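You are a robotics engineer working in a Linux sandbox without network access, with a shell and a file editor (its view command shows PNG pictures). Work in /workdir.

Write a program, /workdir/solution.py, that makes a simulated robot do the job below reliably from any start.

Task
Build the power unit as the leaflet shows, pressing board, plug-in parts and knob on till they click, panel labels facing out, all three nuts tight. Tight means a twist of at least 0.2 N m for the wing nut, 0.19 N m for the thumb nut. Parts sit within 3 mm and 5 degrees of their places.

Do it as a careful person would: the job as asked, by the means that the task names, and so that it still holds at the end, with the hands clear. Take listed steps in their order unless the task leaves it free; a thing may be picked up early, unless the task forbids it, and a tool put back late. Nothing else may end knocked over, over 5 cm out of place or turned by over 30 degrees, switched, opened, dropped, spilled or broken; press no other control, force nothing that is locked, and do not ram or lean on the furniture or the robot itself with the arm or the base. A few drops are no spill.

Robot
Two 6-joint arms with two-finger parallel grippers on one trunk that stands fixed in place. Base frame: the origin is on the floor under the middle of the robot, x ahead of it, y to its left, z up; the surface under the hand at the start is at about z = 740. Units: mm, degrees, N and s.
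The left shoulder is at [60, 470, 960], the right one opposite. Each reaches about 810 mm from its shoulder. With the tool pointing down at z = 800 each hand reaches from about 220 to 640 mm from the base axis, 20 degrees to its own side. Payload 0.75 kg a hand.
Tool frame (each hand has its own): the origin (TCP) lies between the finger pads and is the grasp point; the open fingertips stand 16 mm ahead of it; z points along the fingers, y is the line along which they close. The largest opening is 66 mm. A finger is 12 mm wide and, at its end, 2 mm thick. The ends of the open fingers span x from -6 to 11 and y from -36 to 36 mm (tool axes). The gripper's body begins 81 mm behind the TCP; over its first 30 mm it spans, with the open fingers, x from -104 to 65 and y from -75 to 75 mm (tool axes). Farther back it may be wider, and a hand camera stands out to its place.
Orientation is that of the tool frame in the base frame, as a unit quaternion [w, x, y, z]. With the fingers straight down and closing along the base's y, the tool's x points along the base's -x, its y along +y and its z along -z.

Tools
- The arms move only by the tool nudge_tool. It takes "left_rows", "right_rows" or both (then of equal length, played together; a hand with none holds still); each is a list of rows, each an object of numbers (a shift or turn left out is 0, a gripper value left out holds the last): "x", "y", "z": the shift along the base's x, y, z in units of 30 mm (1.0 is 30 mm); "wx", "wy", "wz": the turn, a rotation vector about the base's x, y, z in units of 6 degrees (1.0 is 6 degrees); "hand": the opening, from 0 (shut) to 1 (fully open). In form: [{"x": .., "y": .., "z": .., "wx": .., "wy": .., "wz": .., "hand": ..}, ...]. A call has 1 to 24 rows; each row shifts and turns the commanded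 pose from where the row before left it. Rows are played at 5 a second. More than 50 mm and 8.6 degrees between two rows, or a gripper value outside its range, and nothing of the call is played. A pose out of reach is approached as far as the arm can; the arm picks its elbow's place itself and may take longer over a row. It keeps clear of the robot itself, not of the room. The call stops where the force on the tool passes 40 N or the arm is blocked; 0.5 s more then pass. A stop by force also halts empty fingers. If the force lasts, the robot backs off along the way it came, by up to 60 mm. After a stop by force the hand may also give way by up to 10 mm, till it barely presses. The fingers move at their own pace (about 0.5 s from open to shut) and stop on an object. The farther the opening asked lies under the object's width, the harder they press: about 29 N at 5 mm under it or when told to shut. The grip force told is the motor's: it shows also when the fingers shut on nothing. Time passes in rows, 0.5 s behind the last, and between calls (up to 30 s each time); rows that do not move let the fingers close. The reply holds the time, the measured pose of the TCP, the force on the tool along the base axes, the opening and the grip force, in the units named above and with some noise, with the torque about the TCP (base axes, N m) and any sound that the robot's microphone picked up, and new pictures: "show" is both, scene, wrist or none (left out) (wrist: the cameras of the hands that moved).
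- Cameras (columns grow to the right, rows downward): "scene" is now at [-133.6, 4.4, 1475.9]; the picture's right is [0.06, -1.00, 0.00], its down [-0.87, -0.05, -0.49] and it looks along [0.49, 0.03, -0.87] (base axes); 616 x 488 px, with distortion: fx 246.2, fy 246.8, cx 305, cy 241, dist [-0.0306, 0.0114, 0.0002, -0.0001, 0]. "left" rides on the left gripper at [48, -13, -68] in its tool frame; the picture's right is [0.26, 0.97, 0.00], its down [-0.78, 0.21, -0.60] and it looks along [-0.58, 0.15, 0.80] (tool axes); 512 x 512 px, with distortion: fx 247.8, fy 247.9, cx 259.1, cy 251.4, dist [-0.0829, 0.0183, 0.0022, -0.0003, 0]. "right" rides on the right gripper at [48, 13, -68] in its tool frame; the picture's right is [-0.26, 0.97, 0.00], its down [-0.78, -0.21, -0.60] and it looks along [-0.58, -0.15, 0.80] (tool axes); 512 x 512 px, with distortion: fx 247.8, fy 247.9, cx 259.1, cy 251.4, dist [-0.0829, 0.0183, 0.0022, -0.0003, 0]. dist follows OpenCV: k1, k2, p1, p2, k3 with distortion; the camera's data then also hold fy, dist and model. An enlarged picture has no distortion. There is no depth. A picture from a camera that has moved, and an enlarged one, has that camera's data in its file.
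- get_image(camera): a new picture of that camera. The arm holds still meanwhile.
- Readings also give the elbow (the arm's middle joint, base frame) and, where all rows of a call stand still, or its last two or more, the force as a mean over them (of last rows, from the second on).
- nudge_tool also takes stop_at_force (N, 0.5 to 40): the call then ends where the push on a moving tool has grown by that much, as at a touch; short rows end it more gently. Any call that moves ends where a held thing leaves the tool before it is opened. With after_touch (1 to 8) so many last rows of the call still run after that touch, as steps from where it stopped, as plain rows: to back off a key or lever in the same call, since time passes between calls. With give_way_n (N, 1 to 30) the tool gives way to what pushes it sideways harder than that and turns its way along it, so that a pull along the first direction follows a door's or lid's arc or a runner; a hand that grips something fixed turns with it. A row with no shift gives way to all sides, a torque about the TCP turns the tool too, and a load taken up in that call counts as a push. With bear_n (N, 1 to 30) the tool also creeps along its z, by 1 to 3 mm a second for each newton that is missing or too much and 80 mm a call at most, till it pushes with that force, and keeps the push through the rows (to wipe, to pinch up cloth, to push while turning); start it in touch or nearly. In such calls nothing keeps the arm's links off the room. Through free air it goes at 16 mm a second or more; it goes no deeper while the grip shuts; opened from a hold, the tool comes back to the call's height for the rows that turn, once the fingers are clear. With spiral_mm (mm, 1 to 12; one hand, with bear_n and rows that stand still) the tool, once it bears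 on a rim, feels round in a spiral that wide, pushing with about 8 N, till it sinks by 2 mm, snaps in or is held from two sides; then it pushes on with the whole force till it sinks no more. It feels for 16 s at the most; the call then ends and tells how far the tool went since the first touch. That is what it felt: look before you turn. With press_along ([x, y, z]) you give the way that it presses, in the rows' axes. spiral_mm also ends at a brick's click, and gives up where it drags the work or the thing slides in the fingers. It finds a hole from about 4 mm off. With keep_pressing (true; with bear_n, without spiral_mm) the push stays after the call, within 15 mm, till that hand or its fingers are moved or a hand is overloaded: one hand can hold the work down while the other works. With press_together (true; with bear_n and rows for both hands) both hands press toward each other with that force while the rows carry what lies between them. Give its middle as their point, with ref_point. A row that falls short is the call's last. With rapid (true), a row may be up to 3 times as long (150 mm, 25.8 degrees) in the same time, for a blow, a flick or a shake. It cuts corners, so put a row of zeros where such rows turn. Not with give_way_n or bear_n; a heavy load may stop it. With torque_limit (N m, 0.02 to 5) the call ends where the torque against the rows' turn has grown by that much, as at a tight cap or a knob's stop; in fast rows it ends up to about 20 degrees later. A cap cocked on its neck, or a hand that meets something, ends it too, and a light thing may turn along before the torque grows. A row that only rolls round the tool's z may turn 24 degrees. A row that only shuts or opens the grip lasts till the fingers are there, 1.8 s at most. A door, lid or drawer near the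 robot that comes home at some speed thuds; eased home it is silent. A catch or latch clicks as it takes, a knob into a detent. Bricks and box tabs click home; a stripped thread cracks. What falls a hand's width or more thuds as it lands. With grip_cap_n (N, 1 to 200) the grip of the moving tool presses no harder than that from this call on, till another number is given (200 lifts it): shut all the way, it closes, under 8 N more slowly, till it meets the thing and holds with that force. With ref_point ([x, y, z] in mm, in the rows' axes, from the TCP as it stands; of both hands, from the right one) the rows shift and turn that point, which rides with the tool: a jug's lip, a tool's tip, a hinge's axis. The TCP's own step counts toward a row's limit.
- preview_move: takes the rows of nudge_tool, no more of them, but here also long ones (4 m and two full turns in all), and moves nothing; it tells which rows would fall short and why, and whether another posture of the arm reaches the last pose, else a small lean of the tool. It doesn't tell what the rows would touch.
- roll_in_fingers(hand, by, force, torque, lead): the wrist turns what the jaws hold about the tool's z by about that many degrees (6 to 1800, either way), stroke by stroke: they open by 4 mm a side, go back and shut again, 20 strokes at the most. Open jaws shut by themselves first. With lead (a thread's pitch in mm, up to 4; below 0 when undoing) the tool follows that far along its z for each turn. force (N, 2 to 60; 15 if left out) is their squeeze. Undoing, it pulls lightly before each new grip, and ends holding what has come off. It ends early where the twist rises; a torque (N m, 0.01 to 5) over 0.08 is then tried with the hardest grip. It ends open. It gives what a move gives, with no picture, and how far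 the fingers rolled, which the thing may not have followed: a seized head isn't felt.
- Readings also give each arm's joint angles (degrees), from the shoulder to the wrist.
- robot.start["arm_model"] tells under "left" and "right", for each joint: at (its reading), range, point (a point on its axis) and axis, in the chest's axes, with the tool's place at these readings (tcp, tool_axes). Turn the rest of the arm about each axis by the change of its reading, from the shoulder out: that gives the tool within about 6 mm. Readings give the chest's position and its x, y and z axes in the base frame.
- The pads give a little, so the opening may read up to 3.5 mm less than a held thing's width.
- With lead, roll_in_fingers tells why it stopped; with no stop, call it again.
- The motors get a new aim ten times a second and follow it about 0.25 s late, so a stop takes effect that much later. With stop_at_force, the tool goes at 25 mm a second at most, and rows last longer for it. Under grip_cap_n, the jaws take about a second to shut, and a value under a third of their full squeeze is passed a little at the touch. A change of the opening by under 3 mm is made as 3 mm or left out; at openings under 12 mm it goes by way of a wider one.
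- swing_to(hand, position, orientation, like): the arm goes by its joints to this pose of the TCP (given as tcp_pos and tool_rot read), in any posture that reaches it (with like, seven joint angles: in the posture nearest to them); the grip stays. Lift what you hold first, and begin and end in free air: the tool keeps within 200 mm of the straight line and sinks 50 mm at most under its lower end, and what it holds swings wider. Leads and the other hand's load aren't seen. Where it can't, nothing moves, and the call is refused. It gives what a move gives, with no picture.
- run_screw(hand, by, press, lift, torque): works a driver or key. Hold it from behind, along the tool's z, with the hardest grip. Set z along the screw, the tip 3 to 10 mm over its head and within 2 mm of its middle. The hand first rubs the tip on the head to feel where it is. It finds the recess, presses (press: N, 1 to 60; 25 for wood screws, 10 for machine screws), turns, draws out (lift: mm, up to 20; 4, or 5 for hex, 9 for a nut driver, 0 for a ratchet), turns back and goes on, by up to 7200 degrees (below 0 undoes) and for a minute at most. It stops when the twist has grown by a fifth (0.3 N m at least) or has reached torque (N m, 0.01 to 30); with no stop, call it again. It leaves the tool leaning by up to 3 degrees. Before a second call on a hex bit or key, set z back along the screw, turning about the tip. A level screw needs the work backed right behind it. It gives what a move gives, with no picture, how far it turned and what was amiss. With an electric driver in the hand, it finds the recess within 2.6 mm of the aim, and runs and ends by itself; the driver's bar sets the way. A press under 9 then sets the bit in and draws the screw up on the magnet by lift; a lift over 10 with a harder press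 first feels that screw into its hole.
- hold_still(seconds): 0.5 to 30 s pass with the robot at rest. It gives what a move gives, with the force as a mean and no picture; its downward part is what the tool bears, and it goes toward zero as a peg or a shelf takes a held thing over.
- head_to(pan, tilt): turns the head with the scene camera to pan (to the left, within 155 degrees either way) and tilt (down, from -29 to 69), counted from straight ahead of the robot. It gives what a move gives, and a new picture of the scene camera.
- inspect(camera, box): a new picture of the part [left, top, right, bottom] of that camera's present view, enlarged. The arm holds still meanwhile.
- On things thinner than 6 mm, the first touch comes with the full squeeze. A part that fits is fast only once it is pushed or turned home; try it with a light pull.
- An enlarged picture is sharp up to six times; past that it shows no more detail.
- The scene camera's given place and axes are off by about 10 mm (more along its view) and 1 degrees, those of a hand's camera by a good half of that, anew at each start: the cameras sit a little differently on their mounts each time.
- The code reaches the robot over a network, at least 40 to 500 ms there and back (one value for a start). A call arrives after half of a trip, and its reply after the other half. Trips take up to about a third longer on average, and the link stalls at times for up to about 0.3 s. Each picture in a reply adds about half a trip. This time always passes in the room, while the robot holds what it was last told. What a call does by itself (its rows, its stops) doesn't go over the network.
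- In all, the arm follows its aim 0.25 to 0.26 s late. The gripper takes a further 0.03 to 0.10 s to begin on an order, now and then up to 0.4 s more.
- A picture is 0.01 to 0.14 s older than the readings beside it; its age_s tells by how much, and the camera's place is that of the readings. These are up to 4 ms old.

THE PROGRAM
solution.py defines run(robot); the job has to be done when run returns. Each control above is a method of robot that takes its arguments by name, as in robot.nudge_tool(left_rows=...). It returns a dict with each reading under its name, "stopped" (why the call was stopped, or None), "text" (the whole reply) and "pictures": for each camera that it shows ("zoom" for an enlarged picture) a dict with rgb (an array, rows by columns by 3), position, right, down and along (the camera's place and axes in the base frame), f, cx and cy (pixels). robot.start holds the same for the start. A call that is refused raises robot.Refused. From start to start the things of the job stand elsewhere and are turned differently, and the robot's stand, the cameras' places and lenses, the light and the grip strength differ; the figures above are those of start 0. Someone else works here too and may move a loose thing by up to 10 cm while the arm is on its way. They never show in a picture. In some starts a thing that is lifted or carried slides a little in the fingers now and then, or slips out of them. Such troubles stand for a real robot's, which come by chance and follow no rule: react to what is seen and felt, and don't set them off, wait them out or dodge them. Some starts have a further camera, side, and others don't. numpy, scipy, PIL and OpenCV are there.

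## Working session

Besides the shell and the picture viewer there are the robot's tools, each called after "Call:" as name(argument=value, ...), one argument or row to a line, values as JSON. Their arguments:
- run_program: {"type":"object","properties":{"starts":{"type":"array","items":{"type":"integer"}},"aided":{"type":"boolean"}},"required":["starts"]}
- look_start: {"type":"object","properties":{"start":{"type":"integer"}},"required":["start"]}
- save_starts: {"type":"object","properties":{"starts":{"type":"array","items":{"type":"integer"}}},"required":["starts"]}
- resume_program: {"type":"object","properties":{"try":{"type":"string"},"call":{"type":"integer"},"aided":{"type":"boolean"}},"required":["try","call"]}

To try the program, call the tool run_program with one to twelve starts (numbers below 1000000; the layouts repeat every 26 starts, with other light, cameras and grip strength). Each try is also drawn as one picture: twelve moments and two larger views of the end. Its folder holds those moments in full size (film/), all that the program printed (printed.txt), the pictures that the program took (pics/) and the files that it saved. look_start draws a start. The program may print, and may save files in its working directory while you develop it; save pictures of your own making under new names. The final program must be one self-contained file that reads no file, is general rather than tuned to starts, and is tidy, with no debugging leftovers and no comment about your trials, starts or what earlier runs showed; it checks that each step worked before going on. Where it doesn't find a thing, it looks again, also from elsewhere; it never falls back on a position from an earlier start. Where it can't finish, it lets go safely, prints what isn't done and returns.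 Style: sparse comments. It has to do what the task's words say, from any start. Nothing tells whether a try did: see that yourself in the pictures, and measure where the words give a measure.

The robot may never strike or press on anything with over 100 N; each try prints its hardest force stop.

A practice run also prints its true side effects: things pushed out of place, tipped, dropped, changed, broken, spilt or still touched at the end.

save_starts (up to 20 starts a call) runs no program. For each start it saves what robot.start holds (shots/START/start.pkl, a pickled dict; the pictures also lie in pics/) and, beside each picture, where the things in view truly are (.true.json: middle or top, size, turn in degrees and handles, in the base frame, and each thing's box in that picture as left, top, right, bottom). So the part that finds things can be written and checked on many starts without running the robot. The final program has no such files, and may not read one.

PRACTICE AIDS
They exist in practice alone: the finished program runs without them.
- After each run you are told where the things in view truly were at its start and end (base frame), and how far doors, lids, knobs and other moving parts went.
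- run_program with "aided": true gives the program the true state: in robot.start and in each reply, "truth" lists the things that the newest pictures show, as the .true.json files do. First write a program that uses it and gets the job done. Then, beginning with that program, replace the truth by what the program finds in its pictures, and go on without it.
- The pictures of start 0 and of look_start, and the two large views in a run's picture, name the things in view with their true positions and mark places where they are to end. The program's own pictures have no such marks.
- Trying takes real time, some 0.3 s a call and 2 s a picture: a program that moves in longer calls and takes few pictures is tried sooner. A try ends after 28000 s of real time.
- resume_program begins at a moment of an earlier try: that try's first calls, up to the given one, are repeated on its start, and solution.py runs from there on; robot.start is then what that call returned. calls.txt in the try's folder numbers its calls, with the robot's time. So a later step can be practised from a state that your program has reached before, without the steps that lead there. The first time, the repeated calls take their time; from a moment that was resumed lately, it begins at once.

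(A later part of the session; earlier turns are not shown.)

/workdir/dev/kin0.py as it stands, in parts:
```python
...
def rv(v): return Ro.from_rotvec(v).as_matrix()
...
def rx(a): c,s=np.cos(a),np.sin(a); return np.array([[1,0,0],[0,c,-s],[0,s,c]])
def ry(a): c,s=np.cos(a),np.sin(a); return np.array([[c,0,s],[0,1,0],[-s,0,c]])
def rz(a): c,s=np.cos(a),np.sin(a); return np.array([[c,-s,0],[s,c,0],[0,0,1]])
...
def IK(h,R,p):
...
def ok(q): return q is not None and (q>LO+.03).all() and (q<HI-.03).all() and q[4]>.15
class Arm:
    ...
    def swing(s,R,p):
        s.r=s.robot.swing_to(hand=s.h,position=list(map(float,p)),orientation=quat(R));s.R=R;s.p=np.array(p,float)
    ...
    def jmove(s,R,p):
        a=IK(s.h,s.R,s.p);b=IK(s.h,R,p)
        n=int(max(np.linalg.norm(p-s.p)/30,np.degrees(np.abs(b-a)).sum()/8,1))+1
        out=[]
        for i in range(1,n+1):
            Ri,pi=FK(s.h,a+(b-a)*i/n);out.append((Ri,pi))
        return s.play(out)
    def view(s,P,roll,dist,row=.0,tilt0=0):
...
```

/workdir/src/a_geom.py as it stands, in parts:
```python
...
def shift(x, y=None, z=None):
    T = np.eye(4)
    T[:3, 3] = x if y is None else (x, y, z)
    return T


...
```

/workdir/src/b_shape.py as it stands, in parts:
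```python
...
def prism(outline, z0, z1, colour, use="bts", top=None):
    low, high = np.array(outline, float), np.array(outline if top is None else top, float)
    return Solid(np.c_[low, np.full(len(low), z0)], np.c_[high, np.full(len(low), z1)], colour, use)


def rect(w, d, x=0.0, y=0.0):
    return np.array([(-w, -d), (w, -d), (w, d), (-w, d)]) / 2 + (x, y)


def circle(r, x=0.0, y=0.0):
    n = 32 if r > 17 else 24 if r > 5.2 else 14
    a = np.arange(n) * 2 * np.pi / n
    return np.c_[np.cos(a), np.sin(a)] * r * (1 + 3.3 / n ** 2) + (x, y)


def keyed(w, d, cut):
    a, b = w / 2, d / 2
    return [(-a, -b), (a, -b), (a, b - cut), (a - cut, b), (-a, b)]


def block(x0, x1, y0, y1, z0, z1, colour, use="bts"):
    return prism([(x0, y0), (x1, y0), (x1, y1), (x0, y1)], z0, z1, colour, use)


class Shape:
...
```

View /workdir/pics/a.png

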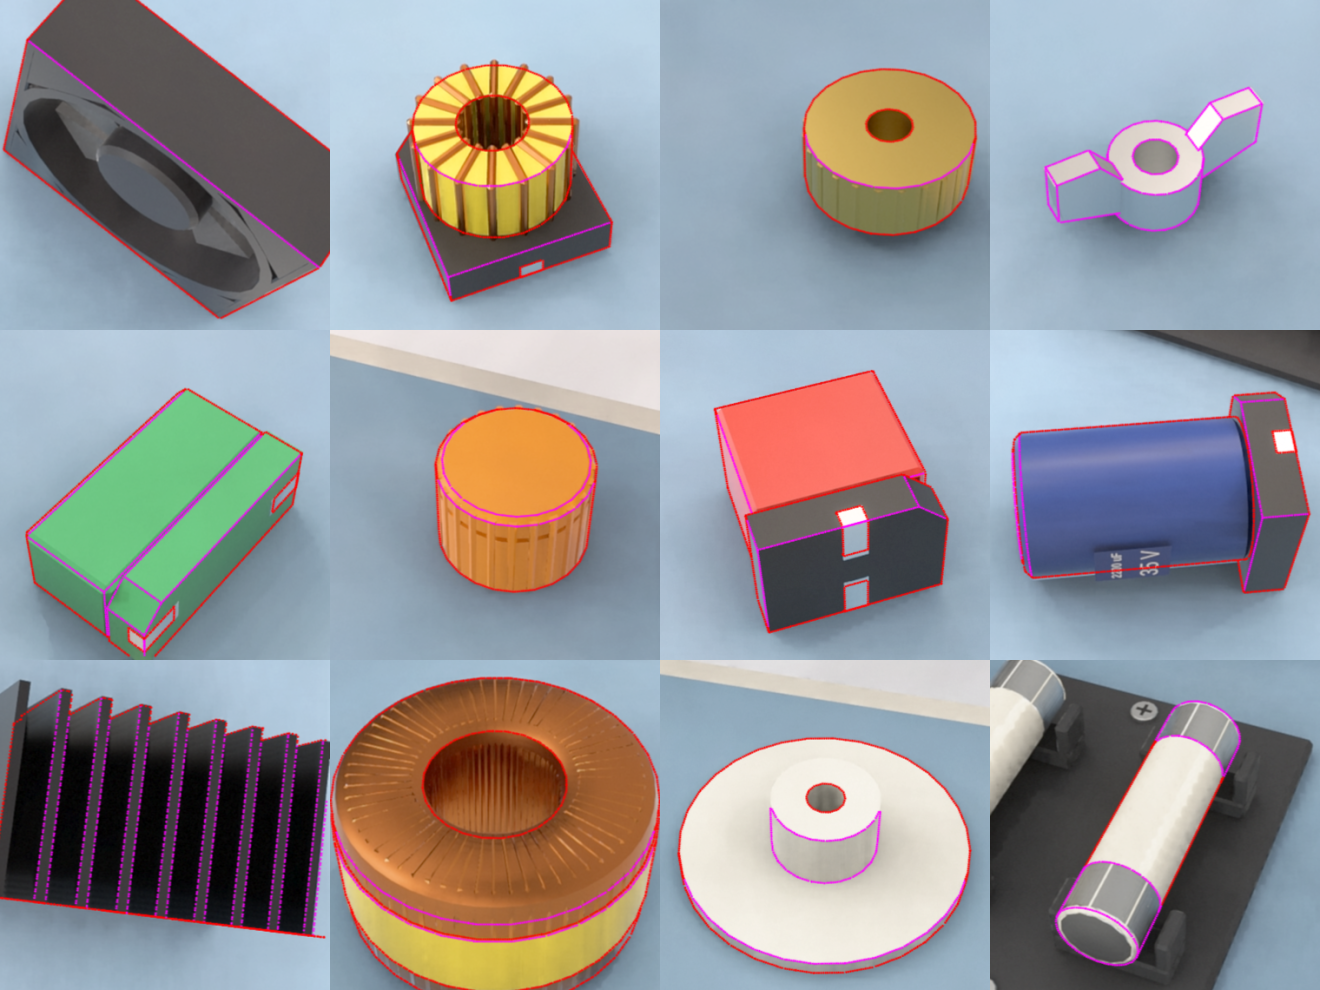

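```bash
cd /workdir && cat > src/c_parts.py <<'E'


# ---------------------------------------------------------------- the parts
# Each stands on z = 0 as it sits in the unit: x along the unit, -y its front, keyed corner at +x +y.

def rod(r, z0, z1, colour, use="bts", x=0.0, y=0.0, r_top=None):
    outline = circle(r)
    return prism(outline + (x, y), z0, z1, colour, use, outline * (r_top or r) / r + (x, y))


def spot(outline, z, colour):
    return prism(outline, z, z + 0.05, colour, "t")


def socket(x, y, w, d, z0, z1, colour, cut=0.0):
    a, b = w / 2 + 0.45, d / 2 + 0.45
    A, B = a + 2.6, b + 2.6
    walls = [block(-A, A, b, B, z0, z1, colour), block(-A, A, -B, -b, z0, z1, colour),
             block(-A, -a, -b, b, z0, z1, colour), block(a, A, -b, b, z0, z1, colour)]
    if cut:
        walls.append(prism([(a, b), (a - cut, b), (a, b - cut)], z0, z1, colour))
    return [s.at(shift(x, y, 0)) for s in walls]


def plug(w, d, cut, colour):
    tabs = [block(s * (w / 2 + 0.05), s * (w / 2 - 8), -2, 2, -0.05, 3, "metal") for s in (-1, 1)]
    return [prism(keyed(w, d, cut), 0, 7, colour), *tabs]


def chassis_solids():
    side = [block(120, 132, -73.5, 73.5, 6, 68, "teal"), block(125, 132, -82, 82, 6, 68, "teal"),
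            block(120, 125, 76.5, 82, 6, 68, "teal", "bs"), block(120, 125, -82, -76.5, 6, 68, "teal", "bs"),
            rod(3, 68, 81.5, "white", "bs", 126), rod(3, 81.5, 83, "white", "ts", 126, 0, 2)]
    posts = [(-28, 56), (-28, -56), (108, 56), (40, 0), (24, 57), (108, -57)]
    return [block(-132, 132, -82, 82, 4, 6, "grey"), block(38, 102, -110, -82, 4, 6, "grey"),
            *side, *[s.at(rz(np.pi)) for s in side],
            rod(3, 6, 44, "metal", "", -80, 34), rod(3, 44, 57.5, "metal", "s", -80, 34),
            rod(3, 57.5, 59, "metal", "ts", -80, 34, 2),
            *[rod(4.5, 6, 11, "white", "bts", x, y) for x, y in posts],
            *[rod(2.6, 11, 20, "white", "", x, y, 1.5) for x, y in posts[4:]],
            *socket(-80, -40, 15, 50, 6, 21.8, "black"), *socket(70, -98, 40, 14, 6, 11.7, "green", 4)]


def board_solids():
    coil = np.array([(-5, -11), (5, -11), (7, -9), (7, 9), (5, 11), (-5, 11), (-7, 9), (-7, -9)])
    solids = [prism(rect(150, 124), 0, 2, "pcb"), spot(rect(44, 24, 34, 40), 2.2, "pink"),
              prism(rect(22, 12, -4.7, 2), 2, 24, "black"), prism(coil + (-4.7, 2), 4, 19.3, "yellow"),
              *socket(-50, 40, 26, 26, 2, 8, "cream", 5), *socket(-50, 2, 26, 26, 2, 8, "cream", 5),
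              *socket(-48, -38, 32, 28, 2, 8, "cream", 5), *socket(-6, -42, 22, 30, 2, 8, "cream", 5),
              *socket(34, 40, 50, 30, 2, 8, "cream")]
    for y in (-8, -40):
        for s in (-1, 1):
            solids += [prism(rect(9, 14, 43 + s * 19.5, y), 2, 7, "metal", "t"),
                       prism(rect(2.4, 12, 43 + s * 27.2, y), 2, 14.6, "cream"),
                       *[prism(rect(9, 1.6, 43 + s * 19.5, y + t * 7.6), 2, 21, "metal", "",
                               rect(9, 1.6, 43 + s * 19.5, y + t * 9.4)) for t in (-1, 1)]]
    return solids


def lid_solids():
    return [prism(rect(268, 164), 0, 2, "white"),
            *[spot(rect(3.3, 36, x, 50), 2.1, "ink") for x in range(-100, 101, 10)],
            *[spot(circle(3.7, x), 2, "metal") for x in (-126, 126)],
            block(-51, 51, -5.5, 5.5, 19.5, 24.5, "black"),
            *[prism(rect(11, 11, x), 2, 19.5, "black") for x in (-45, 45)],
            rod(7, 2, 4, "metal", "", 70, -48), rod(3, 4, 16, "metal", "", 70, -48)]


def capacitor_solids():
    return [*plug(26, 26, 5, "black"), rod(11.7, 7, 42, "navy", "bs"), rod(11.7, 42, 43, "navy", r_top=10.7),
            spot(circle(9.4), 43.2, "metal"), block(-3.1, 3.1, 10, 12, 7, 41.5, "white")]


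def relay_solids():
    return [*plug(22, 30, 5, "black"), prism(rect(19.9, 27.8), 7, 31.3, "red", "bs"),
            prism(rect(19.9, 27.8), 31.3, 32.3, "red", top=rect(18, 26))]


def terminal_solids():
    places = (-15, -5, 5, 15)
    return [*plug(40, 14, 4, "green"), prism(rect(39.8, 13.7), 7.6, 23.2, "green", "bs"),
            prism(rect(39.8, 13.7), 23.2, 24.2, "green", top=rect(38, 12)),
            *[spot(circle(2.7, x), 24.5, "white") for x in places],
            *[spot(rect(6, 6.5, x, 14.5), 6.9, "ink").at(rx(90 * DEG)) for x in places]]


def wing_nut_solids():
    wing = prism([(6.3, 1), (17, 5.1), (17, 14), (10.1, 14), (6.3, 9)], -1.9, 1.9, "metal")
    return [rod(7.1, 0, 9, "metal"), spot(circle(3.35), 9, "grey"),
            wing.at(rx(90 * DEG)), wing.at(rz(np.pi) @ rx(90 * DEG))]


def fuse_solids():
    along_z = [rod(7, -15.6, 15.6, "white", "s"), rod(7.15, 15.6, 25.5, "metal"), rod(7.15, -25.5, -15.6, "metal")]
    return [s.at(shift(0, 0, 7.1) @ ry(90 * DEG)) for s in along_z]


SHAPES = {name: Shape(solids) for name, solids in {
    "chassis": chassis_solids(),
    "board": board_solids(),
    "lid": lid_solids(),
    "seat": [rod(27, 0, 3, "white"), rod(9.9, 3, 15, "white"), spot(circle(3.4), 15, "grey")],
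    "transformer": [rod(24, 0, 3, "copper", "", r_top=26.6), rod(26.6, 3, 7.5, "copper", "s"),
                    rod(27, 7.5, 22.5, "yellow"), rod(26.6, 22.5, 26.6, "copper", "s"),
                    rod(26.6, 26.6, 28.4, "copper", r_top=24), spot(circle(11.6), 28.4, "black")],
    "disc": [rod(23, 0, 9, "black"), spot(circle(3.4), 9, "ink")],
    "wing nut": wing_nut_solids(),
    "choke": [*plug(32, 28, 5, "black"), rod(12.6, 7, 20.5, "yellow"), spot(circle(5.7), 20.5, "copper")],
    "capacitor": capacitor_solids(),
    "heat sink": [prism(rect(50, 30), 0, 32, "black")],
    "relay": relay_solids(),
    "fuse": fuse_solids(),
    "terminal block": terminal_solids(),
    "fan": [prism(rect(15, 50), 0, 50, "black"), spot(rect(8, 16, -25), 7.5, "white").at(ry(90 * DEG))],
    "front panel": [prism(rect(248, 2), 0, 61, "white")],
    "rear panel": [prism(rect(248, 2), 0, 61, "black")],
    "knob": [rod(12, 0, 16, "orange", "bs"), rod(12, 16, 17, "orange", r_top=11)],
    "thumb nut": [rod(12, 0, 10, "brass"), spot(circle(3.3), 10, "black")],
}.items()}
E
cat > solution.py <<'E'
import sys; sys.path.insert(0,'/workdir/dev')
from kin0 import *
import pickle
def run(robot):
    T={}
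    for t in robot.start['truth']: T[t['name']+('2' if t['name'] in T else '')]=np.array(t['centre'])
    L=Arm(robot,'left');Rr=Arm(robot,'right')
    D=np.diag([-1.,1,-1])
    Rr.swing(D,[350,-350,1000]);L.swing(D,[400,300,1000])
    log=[];rng=np.random.default_rng(1)
    def shot(a,tag,boxes):
        r=robot.hold_still(seconds=.5)
        pics=[robot.get_image(camera=a.h)['pictures'][a.h]]+[robot.inspect(camera=a.h,box=b)['pictures']['zoom'] for b in boxes]
        log.append((tag,a.h,{k:v for k,v in r.items() if k not in('pictures','truth')},pics,(a.R,a.p)))
    c=T['unit chassis'].copy();c[2]=760;n=0
    for roll in np.r_[np.linspace(-160,160,20),np.linspace(160,-160,20)]:
        tgt=c if n%4 else T['unit lid'] if n%8 else T['main board'];n+=1
        for _ in range(30):
            v=L.view(tgt+rng.normal(0,15,3),np.radians(roll),rng.uniform(190,330),rng.uniform(-.6,-.3),rng.choice([0,0,0,-15,20,35]))
            if v is None: continue
            R=rv(rng.normal(0,.15,3)*(n%3==0))@v[0]
            if v[1][2]>870 and v[1][0]>270 and ok(IK('left',R,v[1])):
                L.jmove(R,v[1]);shot(L,'cal',[]);break
    L.jmove(D,np.array([380,100,950.]))
    R=rz(np.radians(65))@ry(np.radians(118))
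    Rr.jmove(R,np.array([340,-130,1000.]))
    for a in (0,90,180,-90):
        Rl=rz(np.radians(-a-20))@D
        if not ok(IK('left',Rl,np.array([380,100,950.]))): continue
        L.jmove(Rl,np.array([380,100,950.]));shot(Rr,'grip',[[150,130,370,350]])
    Rr.jmove(D,np.array([380,-300,950.]));L.jmove(rz(.5)@D,T['unit lid']+[0,0,130.])
    for w in (.1,.5,1):
        robot.nudge_tool(left_rows=[{'hand':w}],right_rows=[{'hand':w}])
        shot(L,'fing',[[130,130,390,390]]);shot(Rr,'fing',[[130,130,390,390]])
    pickle.dump(log,open('log.pkl','wb'))
E
```

```text
(no output)
```

Call:
run_program(
  starts=[18,4,8],
  aided=true,
)

```text
start 18: the program ran to its end; ended at 284 s after 173 calls; force stops 0; side effects: none; picture: runs/010_start18/film.png
truly, at the start (base frame, mm): unit chassis middle [485.0, 267.0, 781.0], turned -83.0 degrees; white transformer seat middle [249.0, 358.0, 747.0], turned 154.0 degrees; ring transformer middle [286.0, 263.0, 755.0], turned -88.0 degrees; clamp disc middle [205.0, -28.0, 744.0], turned 129.0 degrees; case fan middle [617.0, -126.0, 765.0], turned 140.0 degrees; white front panel middle [490.0, 555.0, 775.0], turned -90.0 degrees; black rear panel middle [530.0, 555.0, 775.0], turned -90.0 degrees; unit lid middle [332.0, 626.0, 753.0], turned 112.0 degrees; main board middle [491.0, 15.0, 752.0], turned -84.0 degrees; blue capacitor middle [303.0, 119.0, 752.0], turned -13.0 degrees; blue capacitor middle [371.0, 19.0, 752.0], turned -64.0 degrees; yellow choke middle [543.0, -244.0, 751.0], turned -172.0 degrees; red relay middle [304.0, -66.0, 751.0], turned -142.0 degrees; black heat sink middle [600.0, 26.0, 756.0], turned -86.0 degrees; white fuse middle [276.0, 25.0, 755.0], turned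 -90.0 degrees; white fuse middle [312.0, 25.0, 755.0], turned -90.0 degrees
truly, at the end (base frame, mm): unit chassis middle [485.0, 267.0, 781.0], turned -83.0 degrees; white transformer seat middle [249.0, 358.0, 747.0], turned 154.0 degrees; ring transformer middle [286.0, 263.0, 755.0], turned -88.0 degrees; clamp disc middle [205.0, -28.0, 744.0], turned 129.0 degrees; case fan middle [617.0, -126.0, 765.0], turned 140.0 degrees; white front panel middle [490.0, 555.0, 775.0], turned -90.0 degrees; black rear panel middle [530.0, 555.0, 775.0], turned -90.0 degrees; unit lid middle [332.0, 626.0, 753.0], turned 112.0 degrees; main board middle [491.0, 15.0, 752.0], turned -84.0 degrees; blue capacitor middle [303.0, 119.0, 752.0], turned -13.0 degrees; blue capacitor middle [371.0, 19.0, 752.0], turned -64.0 degrees; yellow choke middle [543.0, -244.0, 751.0], turned -172.0 degrees; red relay middle [304.0, -66.0, 751.0], turned -142.0 degrees; black heat sink middle [600.0, 26.0, 756.0], turned -86.0 degrees; white fuse middle [276.0, 25.0, 755.0], turned -90.0 degrees; white fuse middle [312.0, 25.0, 755.0], turned -90.0 degrees

start 4: the program ran to its end; ended at 269 s after 174 calls; force stops 0; side effects: none; picture: runs/010_start4/film.png
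truly, at the start (base frame, mm): unit chassis middle [448.0, 114.0, 781.0], turned -85.0 degrees; white transformer seat middle [255.0, 197.0, 747.0], turned -101.0 degrees; ring transformer middle [250.0, 118.0, 755.0], turned -170.0 degrees; clamp disc middle [254.0, 32.0, 744.0], turned -88.0 degrees; case fan middle [635.0, -223.0, 765.0], turned -84.0 degrees; white front panel middle [490.0, 405.0, 775.0], turned -90.0 degrees; black rear panel middle [530.0, 405.0, 775.0], turned -90.0 degrees; unit lid middle [346.0, 415.0, 753.0], turned -86.0 degrees; main board middle [510.0, -132.0, 752.0], turned -93.0 degrees; blue capacitor middle [622.0, -13.0, 752.0], turned 37.0 degrees; blue capacitor middle [614.0, -154.0, 752.0], turned -103.0 degrees; yellow choke middle [536.0, -285.0, 751.0], turned 26.0 degrees; red relay middle [406.0, -305.0, 751.0], turned -7.0 degrees; black heat sink middle [275.0, -249.0, 756.0], turned 76.0 degrees; white fuse middle [276.0, -125.0, 755.0], turned -90.0 degrees; white fuse middle [312.0, -125.0, 755.0], turned -90.0 degrees
truly, at the end (base frame, mm): unit chassis middle [448.0, 114.0, 781.0], turned -85.0 degrees; white transformer seat middle [255.0, 197.0, 747.0], turned -101.0 degrees; ring transformer middle [250.0, 118.0, 755.0], turned -170.0 degrees; clamp disc middle [254.0, 32.0, 744.0], turned -88.0 degrees; case fan middle [635.0, -223.0, 765.0], turned -84.0 degrees; white front panel middle [490.0, 405.0, 775.0], turned -90.0 degrees; black rear panel middle [530.0, 405.0, 775.0], turned -90.0 degrees; unit lid middle [346.0, 415.0, 753.0], turned -86.0 degrees; main board middle [510.0, -132.0, 752.0], turned -93.0 degrees; blue capacitor middle [622.0, -13.0, 752.0], turned 37.0 degrees; blue capacitor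 middle [614.0, -154.0, 752.0], turned -103.0 degrees; yellow choke middle [536.0, -285.0, 751.0], turned 26.0 degrees; red relay middle [406.0, -305.0, 751.0], turned -7.0 degrees; black heat sink middle [275.0, -249.0, 756.0], turned 76.0 degrees; white fuse middle [276.0, -125.0, 755.0], turned -90.0 degrees; white fuse middle [312.0, -125.0, 755.0], turned -90.0 degrees

start 8: the program ran to its end; ended at 263 s after 172 calls; force stops 0; side effects: none; picture: runs/010_start8/film.png
truly, at the start (base frame, mm): unit chassis middle [441.0, 311.0, 781.0], turned -87.0 degrees; white transformer seat middle [274.0, 412.0, 747.0], turned -23.0 degrees; ring transformer middle [256.0, 318.0, 755.0], turned -91.0 degrees; clamp disc middle [256.0, 212.0, 744.0], turned -78.0 degrees; case fan middle [455.0, -231.0, 765.0], turned -39.0 degrees; white front panel middle [490.0, 605.0, 775.0], turned -90.0 degrees; black rear panel middle [530.0, 605.0, 775.0], turned -90.0 degrees; unit lid middle [368.0, 636.0, 753.0], turned -96.0 degrees; main board middle [544.0, 71.0, 752.0], turned -83.0 degrees; blue capacitor middle [589.0, 294.0, 752.0], turned -141.0 degrees; blue capacitor middle [387.0, 48.0, 752.0], turned -7.0 degrees; yellow choke middle [582.0, -65.0, 751.0], turned 65.0 degrees; red relay middle [286.0, -169.0, 751.0], turned 116.0 degrees; black heat sink middle [649.0, -62.0, 756.0], turned 53.0 degrees; white fuse middle [276.0, 75.0, 755.0], turned -90.0 degrees; white fuse middle [312.0, 75.0, 755.0], turned -90.0 degrees
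truly, at the end (base frame, mm): unit chassis middle [441.0, 311.0, 781.0], turned -87.0 degrees; white transformer seat middle [274.0, 412.0, 747.0], turned -23.0 degrees; ring transformer middle [256.0, 318.0, 755.0], turned -91.0 degrees; clamp disc middle [256.0, 212.0, 744.0], turned -78.0 degrees; case fan middle [455.0, -231.0, 765.0], turned -39.0 degrees; white front panel middle [490.0, 605.0, 775.0], turned -90.0 degrees; black rear panel middle [530.0, 605.0, 775.0], turned -90.0 degrees; unit lid middle [368.0, 636.0, 753.0], turned -96.0 degrees; main board middle [544.0, 71.0, 752.0], turned -83.0 degrees; blue capacitor middle [589.0, 294.0, 752.0], turned -141.0 degrees; blue capacitor middle [387.0, 48.0, 752.0], turned -7.0 degrees; yellow choke middle [582.0, -65.0, 751.0], turned 65.0 degrees; red relay middle [286.0, -169.0, 751.0], turned 116.0 degrees; black heat sink middle [649.0, -62.0, 756.0], turned 53.0 degrees; white fuse middle [276.0, 75.0, 755.0], turned -90.0 degrees; white fuse middle [312.0, 75.0, 755.0], turned -90.0 degrees
```

```bash
cd /workdir && ls . dev src runs && wc -l src/* dev/*.py
```

```text
.:
dev
pics
runs
shots
solution.py
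src
start0

dev:
Pboard.pkl
Pch.pkl
Pch2.pkl
Pch3.pkl
Plid.pkl
S18.pkl
S18b.pkl
__pycache__
env.py
kin0.py
m1.py
m2.py
m3.py
m4.py
t1.py
vis.py

runs:
003_start0
004_start0
005_start0
006_start0
006_start18
006_start26
007_start0
008_start18
009_start18
010_start18
010_start4
010_start8

src:
a_geom.py
b_shape.py
c_parts.py
d_vision.py
   88 src/a_geom.py
  122 src/b_shape.py
  119 src/c_parts.py
  197 src/d_vision.py
   55 dev/env.py
   69 dev/kin0.py
   18 dev/m1.py
   36 dev/m2.py
   43 dev/m3.py
   34 dev/m4.py
   30 dev/t1.py
   26 dev/vis.py
  837 total
```

```bash
cd /workdir && cat src/a_geom.py src/b_shape.py src/c_parts.py
```

```text
"""Builds the power unit of the leaflet, guided by the hand cameras. Units: mm, N, radians."""
import os

os.environ.setdefault("OPENBLAS_NUM_THREADS", "1")

import cv2
import numpy as np
from scipy.spatial.transform import Rotation

cv2.setNumThreads(1)

DEG = np.pi / 180
BENCH = 740.0
UP = np.array([0.0, 0.0, 1.0])
norm = np.linalg.norm


# ---------------------------------------------------------------- poses (4 x 4 matrices)

def shift(x, y=None, z=None):
    T = np.eye(4)
    T[:3, 3] = x if y is None else (x, y, z)
    return T


def turn(vector):
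    T = np.eye(4)
    T[:3, :3] = cv2.Rodrigues(np.array(vector, float))[0]
    return T


def rx(a):
    return turn((a, 0, 0))


def ry(a):
    return turn((0, a, 0))


def rz(a):
    return turn((0, 0, a))


def inv(T):
    out = np.eye(4)
    out[:3, :3] = T[:3, :3].T
    out[:3, 3] = -T[:3, 3] @ T[:3, :3]
    return out


def apply(T, points):
    return np.asarray(points, float) @ T[:3, :3].T + T[:3, 3]


def rotvec(T):
    return cv2.Rodrigues(np.ascontiguousarray(T[:3, :3]))[0].ravel()


def moved(T, d):
    """T shifted by d[:3] and turned about its own origin by d[3:], both in the outer axes."""
    out = turn(d[3:]) @ T
    out[:3, 3] = T[:3, 3] + d[:3]
    return out


def offset(A, B):
    """The d for which moved(A, d) is B."""
    return np.r_[B[:3, 3] - A[:3, 3], rotvec(B[:3, :3] @ A[:3, :3].T)]


def about(point, T):
    return shift(point) @ T @ shift(-np.asarray(point, float))


def heading(v):
    return np.arctan2(v[1], v[0])


def wrap(a):
    return (a + np.pi) % (2 * np.pi) - np.pi


def unit(v):
    return v / (norm(v, axis=-1, keepdims=True) + 1e-12)


def skew(v):
    return np.array([[0, -v[2], v[1]], [v[2], 0, -v[0]], [-v[1], v[0], 0]])


# ---------------------------------------------------------------- shapes made of convex solids

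PALETTE = dict(
    bench=(110, 140, 170), black=(35, 35, 37), white=(205, 203, 195), metal=(170, 170, 170),
    grey=(112, 113, 112), teal=(35, 95, 110), pcb=(40, 100, 50), cream=(200, 190, 165),
    pink=(210, 125, 145), yellow=(215, 180, 35), copper=(150, 75, 25), navy=(35, 52, 135),
    red=(220, 45, 35), green=(50, 160, 80), orange=(235, 120, 30), brass=(165, 135, 50),
    ink=(65, 65, 65), finger=(40, 40, 40), gold=(190, 150, 60))
COLOUR = {name: i for i, name in enumerate(PALETTE)}
GAMMA = ((np.arange(256) + 4) / 259.0).astype(np.float32) ** 0.6
OPPONENT = np.array([[0.4, 0.4, 0.2], [1.3, -1.3, 0], [0.65, 0.65, -1.3]], np.float32)
LOOKS = GAMMA[np.array(list(PALETTE.values()))] @ OPPONENT.T


class Solid:
    """A convex solid between two polygons. Only its edges named in `use` are looked for:
    b(ottom), t(op), s(ide)."""

    def __init__(self, bottom, top, colour, use="bts"):
        self.bottom, self.top = np.array(bottom, float), np.array(top, float)
        self.colour, self.use = colour, use

    def at(self, T):
        return Solid(apply(T, self.bottom), apply(T, self.top), self.colour, self.use)


def prism(outline, z0, z1, colour, use="bts", top=None):
    low, high = np.array(outline, float), np.array(outline if top is None else top, float)
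    return Solid(np.c_[low, np.full(len(low), z0)], np.c_[high, np.full(len(low), z1)], colour, use)


def rect(w, d, x=0.0, y=0.0):
    return np.array([(-w, -d), (w, -d), (w, d), (-w, d)]) / 2 + (x, y)


def circle(r, x=0.0, y=0.0):
    n = 32 if r > 17 else 24 if r > 5.2 else 14
    a = np.arange(n) * 2 * np.pi / n
    return np.c_[np.cos(a), np.sin(a)] * r * (1 + 3.3 / n ** 2) + (x, y)


def keyed(w, d, cut):
    a, b = w / 2, d / 2
    return [(-a, -b), (a, -b), (a, b - cut), (a - cut, b), (-a, b)]


def block(x0, x1, y0, y1, z0, z1, colour, use="bts"):
    return prism([(x0, y0), (x1, y0), (x1, y1), (x0, y1)], z0, z1, colour, use)


class Shape:
    def __init__(self, solids):
        self.solids = solids
        planes, first, colours, edges, balls = [], [], [], [], []
        for s in solids:
            lo, hi, n, k = s.bottom, s.top, len(s.bottom), len(colours)
            lo2, hi2 = np.roll(lo, -1, 0), np.roll(hi, -1, 0)
            normals = unit(np.vstack([np.cross(hi2 - lo, hi - lo2),
                                      np.cross(lo, lo2).sum(0), np.cross(hi, hi2).sum(0)]))
            through = np.vstack([(lo + lo2 + hi + hi2) / 4, lo.mean(0), hi.mean(0)])
            middle = through[-2:].mean(0)
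            normals *= np.sign(((through - middle) * normals).sum(1))[:, None]
            planes.append(np.c_[normals, -(normals * through).sum(1)])
            first.append(k)
            colours += [COLOUR[s.colour]] * (n + 2)
            balls.append(np.r_[middle, norm(np.vstack([lo, hi]) - middle, axis=1).max()])
            for i in range(n):
                if "b" in s.use:
                    edges.append((*lo[i], *lo2[i], k + i, k + n, 0))
                if "t" in s.use:
                    edges.append((*hi[i], *hi2[i], k + i, k + n + 1, 0))
                if "s" in s.use:
                    edges.append((*lo[i], *hi[i], k + i, k + (i - 1) % n, n > 10))
        self.planes = np.vstack(planes)
        self.first = np.r_[first, len(colours)]
        self.colours, self.balls = np.array(colours), np.array(balls)
        edges = np.array(edges).reshape(-1, 9)
        self.a, self.b = edges[:, :3], edges[:, 3:6]
        self.faces, self.smooth = edges[:, 6:8].astype(int), edges[:, 8] > 0
        self.corners = np.vstack([np.vstack([s.bottom, s.top]) for s in solids])
        self.low, self.high = self.corners.min(0), self.corners.max(0)
        self.middle = (self.low + self.high) / 2
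        self.radius = norm(self.corners - self.middle, axis=1).max()

    def cast(self, origin, rays):
        """Distance along each unit ray to the shape, and the face that it meets."""
        depth, face = np.full(len(rays), np.inf), np.zeros(len(rays), int)
        to = self.balls[:, :3] - origin
        near = (to * to).sum(1)[:, None] - (to @ rays.T) ** 2 < self.balls[:, 3:] ** 2
        height = self.planes[:, :3] @ origin + self.planes[:, 3]
        for s in np.flatnonzero(near.any(1)):
            i, own = np.flatnonzero(near[s]), slice(self.first[s], self.first[s + 1])
            slope = rays[i] @ self.planes[own, :3].T + 1e-12
            t = -height[own] / slope
            entering = np.where(slope < 0, t, -np.inf)
            enter = entering.max(1)
            hit = (enter < np.where(slope > 0, t, np.inf).min(1)) & (enter > 0) & (enter < depth[i])
            depth[i[hit]], face[i[hit]] = enter[hit], entering[hit].argmax(1) + own.start
        return depth, face

    def distance(self, points):
        """A lower bound of each point's distance from the shape; negative inside."""
        height = points @ self.planes[:, :3].T + self.planes[:, 3]
        return np.maximum.reduceat(height, self.first[:-1], axis=1).min(1)


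def cast(bodies, origin, rays):
    """Depth, colour, normal and body index where the rays meet the (shape, pose) bodies."""
    depth, colour = np.full(len(rays), np.inf), np.zeros(len(rays), int)
    normal, who = np.tile(UP, (len(rays), 1)), np.full(len(rays), -1)
    for k, (shape, T) in enumerate(bodies):
        to = apply(T, shape.middle) - origin
        i = np.flatnonzero(to @ to - (rays @ to) ** 2 < shape.radius ** 2)
        if len(i):
            d, face = shape.cast(apply(inv(T), origin), rays[i] @ T[:3, :3])
            hit = d < depth[i]
            i, face = i[hit], face[hit]
            depth[i], colour[i], who[i] = d[hit], shape.colours[face], k
            normal[i] = shape.planes[face, :3] @ T[:3, :3].T
    return depth, colour, normal, who


# ---------------------------------------------------------------- the parts
# Each stands on z = 0 as it sits in the unit: x along the unit, -y its front, keyed corner at +x +y.

def rod(r, z0, z1, colour, use="bts", x=0.0, y=0.0, r_top=None):
    outline = circle(r)
    return prism(outline + (x, y), z0, z1, colour, use, outline * (r_top or r) / r + (x, y))


def spot(outline, z, colour):
    return prism(outline, z, z + 0.05, colour, "t")


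def socket(x, y, w, d, z0, z1, colour, cut=0.0):
    a, b = w / 2 + 0.45, d / 2 + 0.45
    A, B = a + 2.6, b + 2.6
    walls = [block(-A, A, b, B, z0, z1, colour), block(-A, A, -B, -b, z0, z1, colour),
             block(-A, -a, -b, b, z0, z1, colour), block(a, A, -b, b, z0, z1, colour)]
    if cut:
        walls.append(prism([(a, b), (a - cut, b), (a, b - cut)], z0, z1, colour))
    return [s.at(shift(x, y, 0)) for s in walls]


def plug(w, d, cut, colour):
    tabs = [block(s * (w / 2 + 0.05), s * (w / 2 - 8), -2, 2, -0.05, 3, "metal") for s in (-1, 1)]
    return [prism(keyed(w, d, cut), 0, 7, colour), *tabs]


def chassis_solids():
    side = [block(120, 132, -73.5, 73.5, 6, 68, "teal"), block(125, 132, -82, 82, 6, 68, "teal"),
            block(120, 125, 76.5, 82, 6, 68, "teal", "bs"), block(120, 125, -82, -76.5, 6, 68, "teal", "bs"),
            rod(3, 68, 81.5, "white", "bs", 126), rod(3, 81.5, 83, "white", "ts", 126, 0, 2)]
    posts = [(-28, 56), (-28, -56), (108, 56), (40, 0), (24, 57), (108, -57)]
    return [block(-132, 132, -82, 82, 4, 6, "grey"), block(38, 102, -110, -82, 4, 6, "grey"),
            *side, *[s.at(rz(np.pi)) for s in side],
            rod(3, 6, 44, "metal", "", -80, 34), rod(3, 44, 57.5, "metal", "s", -80, 34),
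            rod(3, 57.5, 59, "metal", "ts", -80, 34, 2),
            *[rod(4.5, 6, 11, "white", "bts", x, y) for x, y in posts],
            *[rod(2.6, 11, 20, "white", "", x, y, 1.5) for x, y in posts[4:]],
            *socket(-80, -40, 15, 50, 6, 21.8, "black"), *socket(70, -98, 40, 14, 6, 11.7, "green", 4)]


def board_solids():
    coil = np.array([(-5, -11), (5, -11), (7, -9), (7, 9), (5, 11), (-5, 11), (-7, 9), (-7, -9)])
    solids = [prism(rect(150, 124), 0, 2, "pcb"), spot(rect(44, 24, 34, 40), 2.2, "pink"),
              prism(rect(22, 12, -4.7, 2), 2, 24, "black"), prism(coil + (-4.7, 2), 4, 19.3, "yellow"),
              *socket(-50, 40, 26, 26, 2, 8, "cream", 5), *socket(-50, 2, 26, 26, 2, 8, "cream", 5),
              *socket(-48, -38, 32, 28, 2, 8, "cream", 5), *socket(-6, -42, 22, 30, 2, 8, "cream", 5),
              *socket(34, 40, 50, 30, 2, 8, "cream")]
    for y in (-8, -40):
        for s in (-1, 1):
            solids += [prism(rect(9, 14, 43 + s * 19.5, y), 2, 7, "metal", "t"),
                       prism(rect(2.4, 12, 43 + s * 27.2, y), 2, 14.6, "cream"),
                       *[prism(rect(9, 1.6, 43 + s * 19.5, y + t * 7.6), 2, 21, "metal", "",
                               rect(9, 1.6, 43 + s * 19.5, y + t * 9.4)) for t in (-1, 1)]]
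    return solids


def lid_solids():
    return [prism(rect(268, 164), 0, 2, "white"),
            *[spot(rect(3.3, 36, x, 50), 2.1, "ink") for x in range(-100, 101, 10)],
            *[spot(circle(3.7, x), 2, "metal") for x in (-126, 126)],
            block(-51, 51, -5.5, 5.5, 19.5, 24.5, "black"),
            *[prism(rect(11, 11, x), 2, 19.5, "black") for x in (-45, 45)],
            rod(7, 2, 4, "metal", "", 70, -48), rod(3, 4, 16, "metal", "", 70, -48)]


def capacitor_solids():
    return [*plug(26, 26, 5, "black"), rod(11.7, 7, 42, "navy", "bs"), rod(11.7, 42, 43, "navy", r_top=10.7),
            spot(circle(9.4), 43.2, "metal"), block(-3.1, 3.1, 10, 12, 7, 41.5, "white")]


def relay_solids():
    return [*plug(22, 30, 5, "black"), prism(rect(19.9, 27.8), 7, 31.3, "red", "bs"),
            prism(rect(19.9, 27.8), 31.3, 32.3, "red", top=rect(18, 26))]


def terminal_solids():
    places = (-15, -5, 5, 15)
    return [*plug(40, 14, 4, "green"), prism(rect(39.8, 13.7), 7.6, 23.2, "green", "bs"),
            prism(rect(39.8, 13.7), 23.2, 24.2, "green", top=rect(38, 12)),
            *[spot(circle(2.7, x), 24.5, "white") for x in places],
            *[spot(rect(6, 6.5, x, 14.5), 6.9, "ink").at(rx(90 * DEG)) for x in places]]


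def wing_nut_solids():
    wing = prism([(6.3, 1), (17, 5.1), (17, 14), (10.1, 14), (6.3, 9)], -1.9, 1.9, "metal")
    return [rod(7.1, 0, 9, "metal"), spot(circle(3.35), 9, "grey"),
            wing.at(rx(90 * DEG)), wing.at(rz(np.pi) @ rx(90 * DEG))]


def fuse_solids():
    along_z = [rod(7, -15.6, 15.6, "white", "s"), rod(7.15, 15.6, 25.5, "metal"), rod(7.15, -25.5, -15.6, "metal")]
    return [s.at(shift(0, 0, 7.1) @ ry(90 * DEG)) for s in along_z]


SHAPES = {name: Shape(solids) for name, solids in {
    "chassis": chassis_solids(),
    "board": board_solids(),
    "lid": lid_solids(),
    "seat": [rod(27, 0, 3, "white"), rod(9.9, 3, 15, "white"), spot(circle(3.4), 15, "grey")],
    "transformer": [rod(24, 0, 3, "copper", "", r_top=26.6), rod(26.6, 3, 7.5, "copper", "s"),
                    rod(27, 7.5, 22.5, "yellow"), rod(26.6, 22.5, 26.6, "copper", "s"),
                    rod(26.6, 26.6, 28.4, "copper", r_top=24), spot(circle(11.6), 28.4, "black")],
    "disc": [rod(23, 0, 9, "black"), spot(circle(3.4), 9, "ink")],
    "wing nut": wing_nut_solids(),
    "choke": [*plug(32, 28, 5, "black"), rod(12.6, 7, 20.5, "yellow"), spot(circle(5.7), 20.5, "copper")],
    "capacitor": capacitor_solids(),
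    "heat sink": [prism(rect(50, 30), 0, 32, "black")],
    "relay": relay_solids(),
    "fuse": fuse_solids(),
    "terminal block": terminal_solids(),
    "fan": [prism(rect(15, 50), 0, 50, "black"), spot(rect(8, 16, -25), 7.5, "white").at(ry(90 * DEG))],
    "front panel": [prism(rect(248, 2), 0, 61, "white")],
    "rear panel": [prism(rect(248, 2), 0, 61, "black")],
    "knob": [rod(12, 0, 16, "orange", "bs"), rod(12, 16, 17, "orange", r_top=11)],
    "thumb nut": [rod(12, 0, 10, "brass"), spot(circle(3.3), 10, "black")],
}.items()}
```

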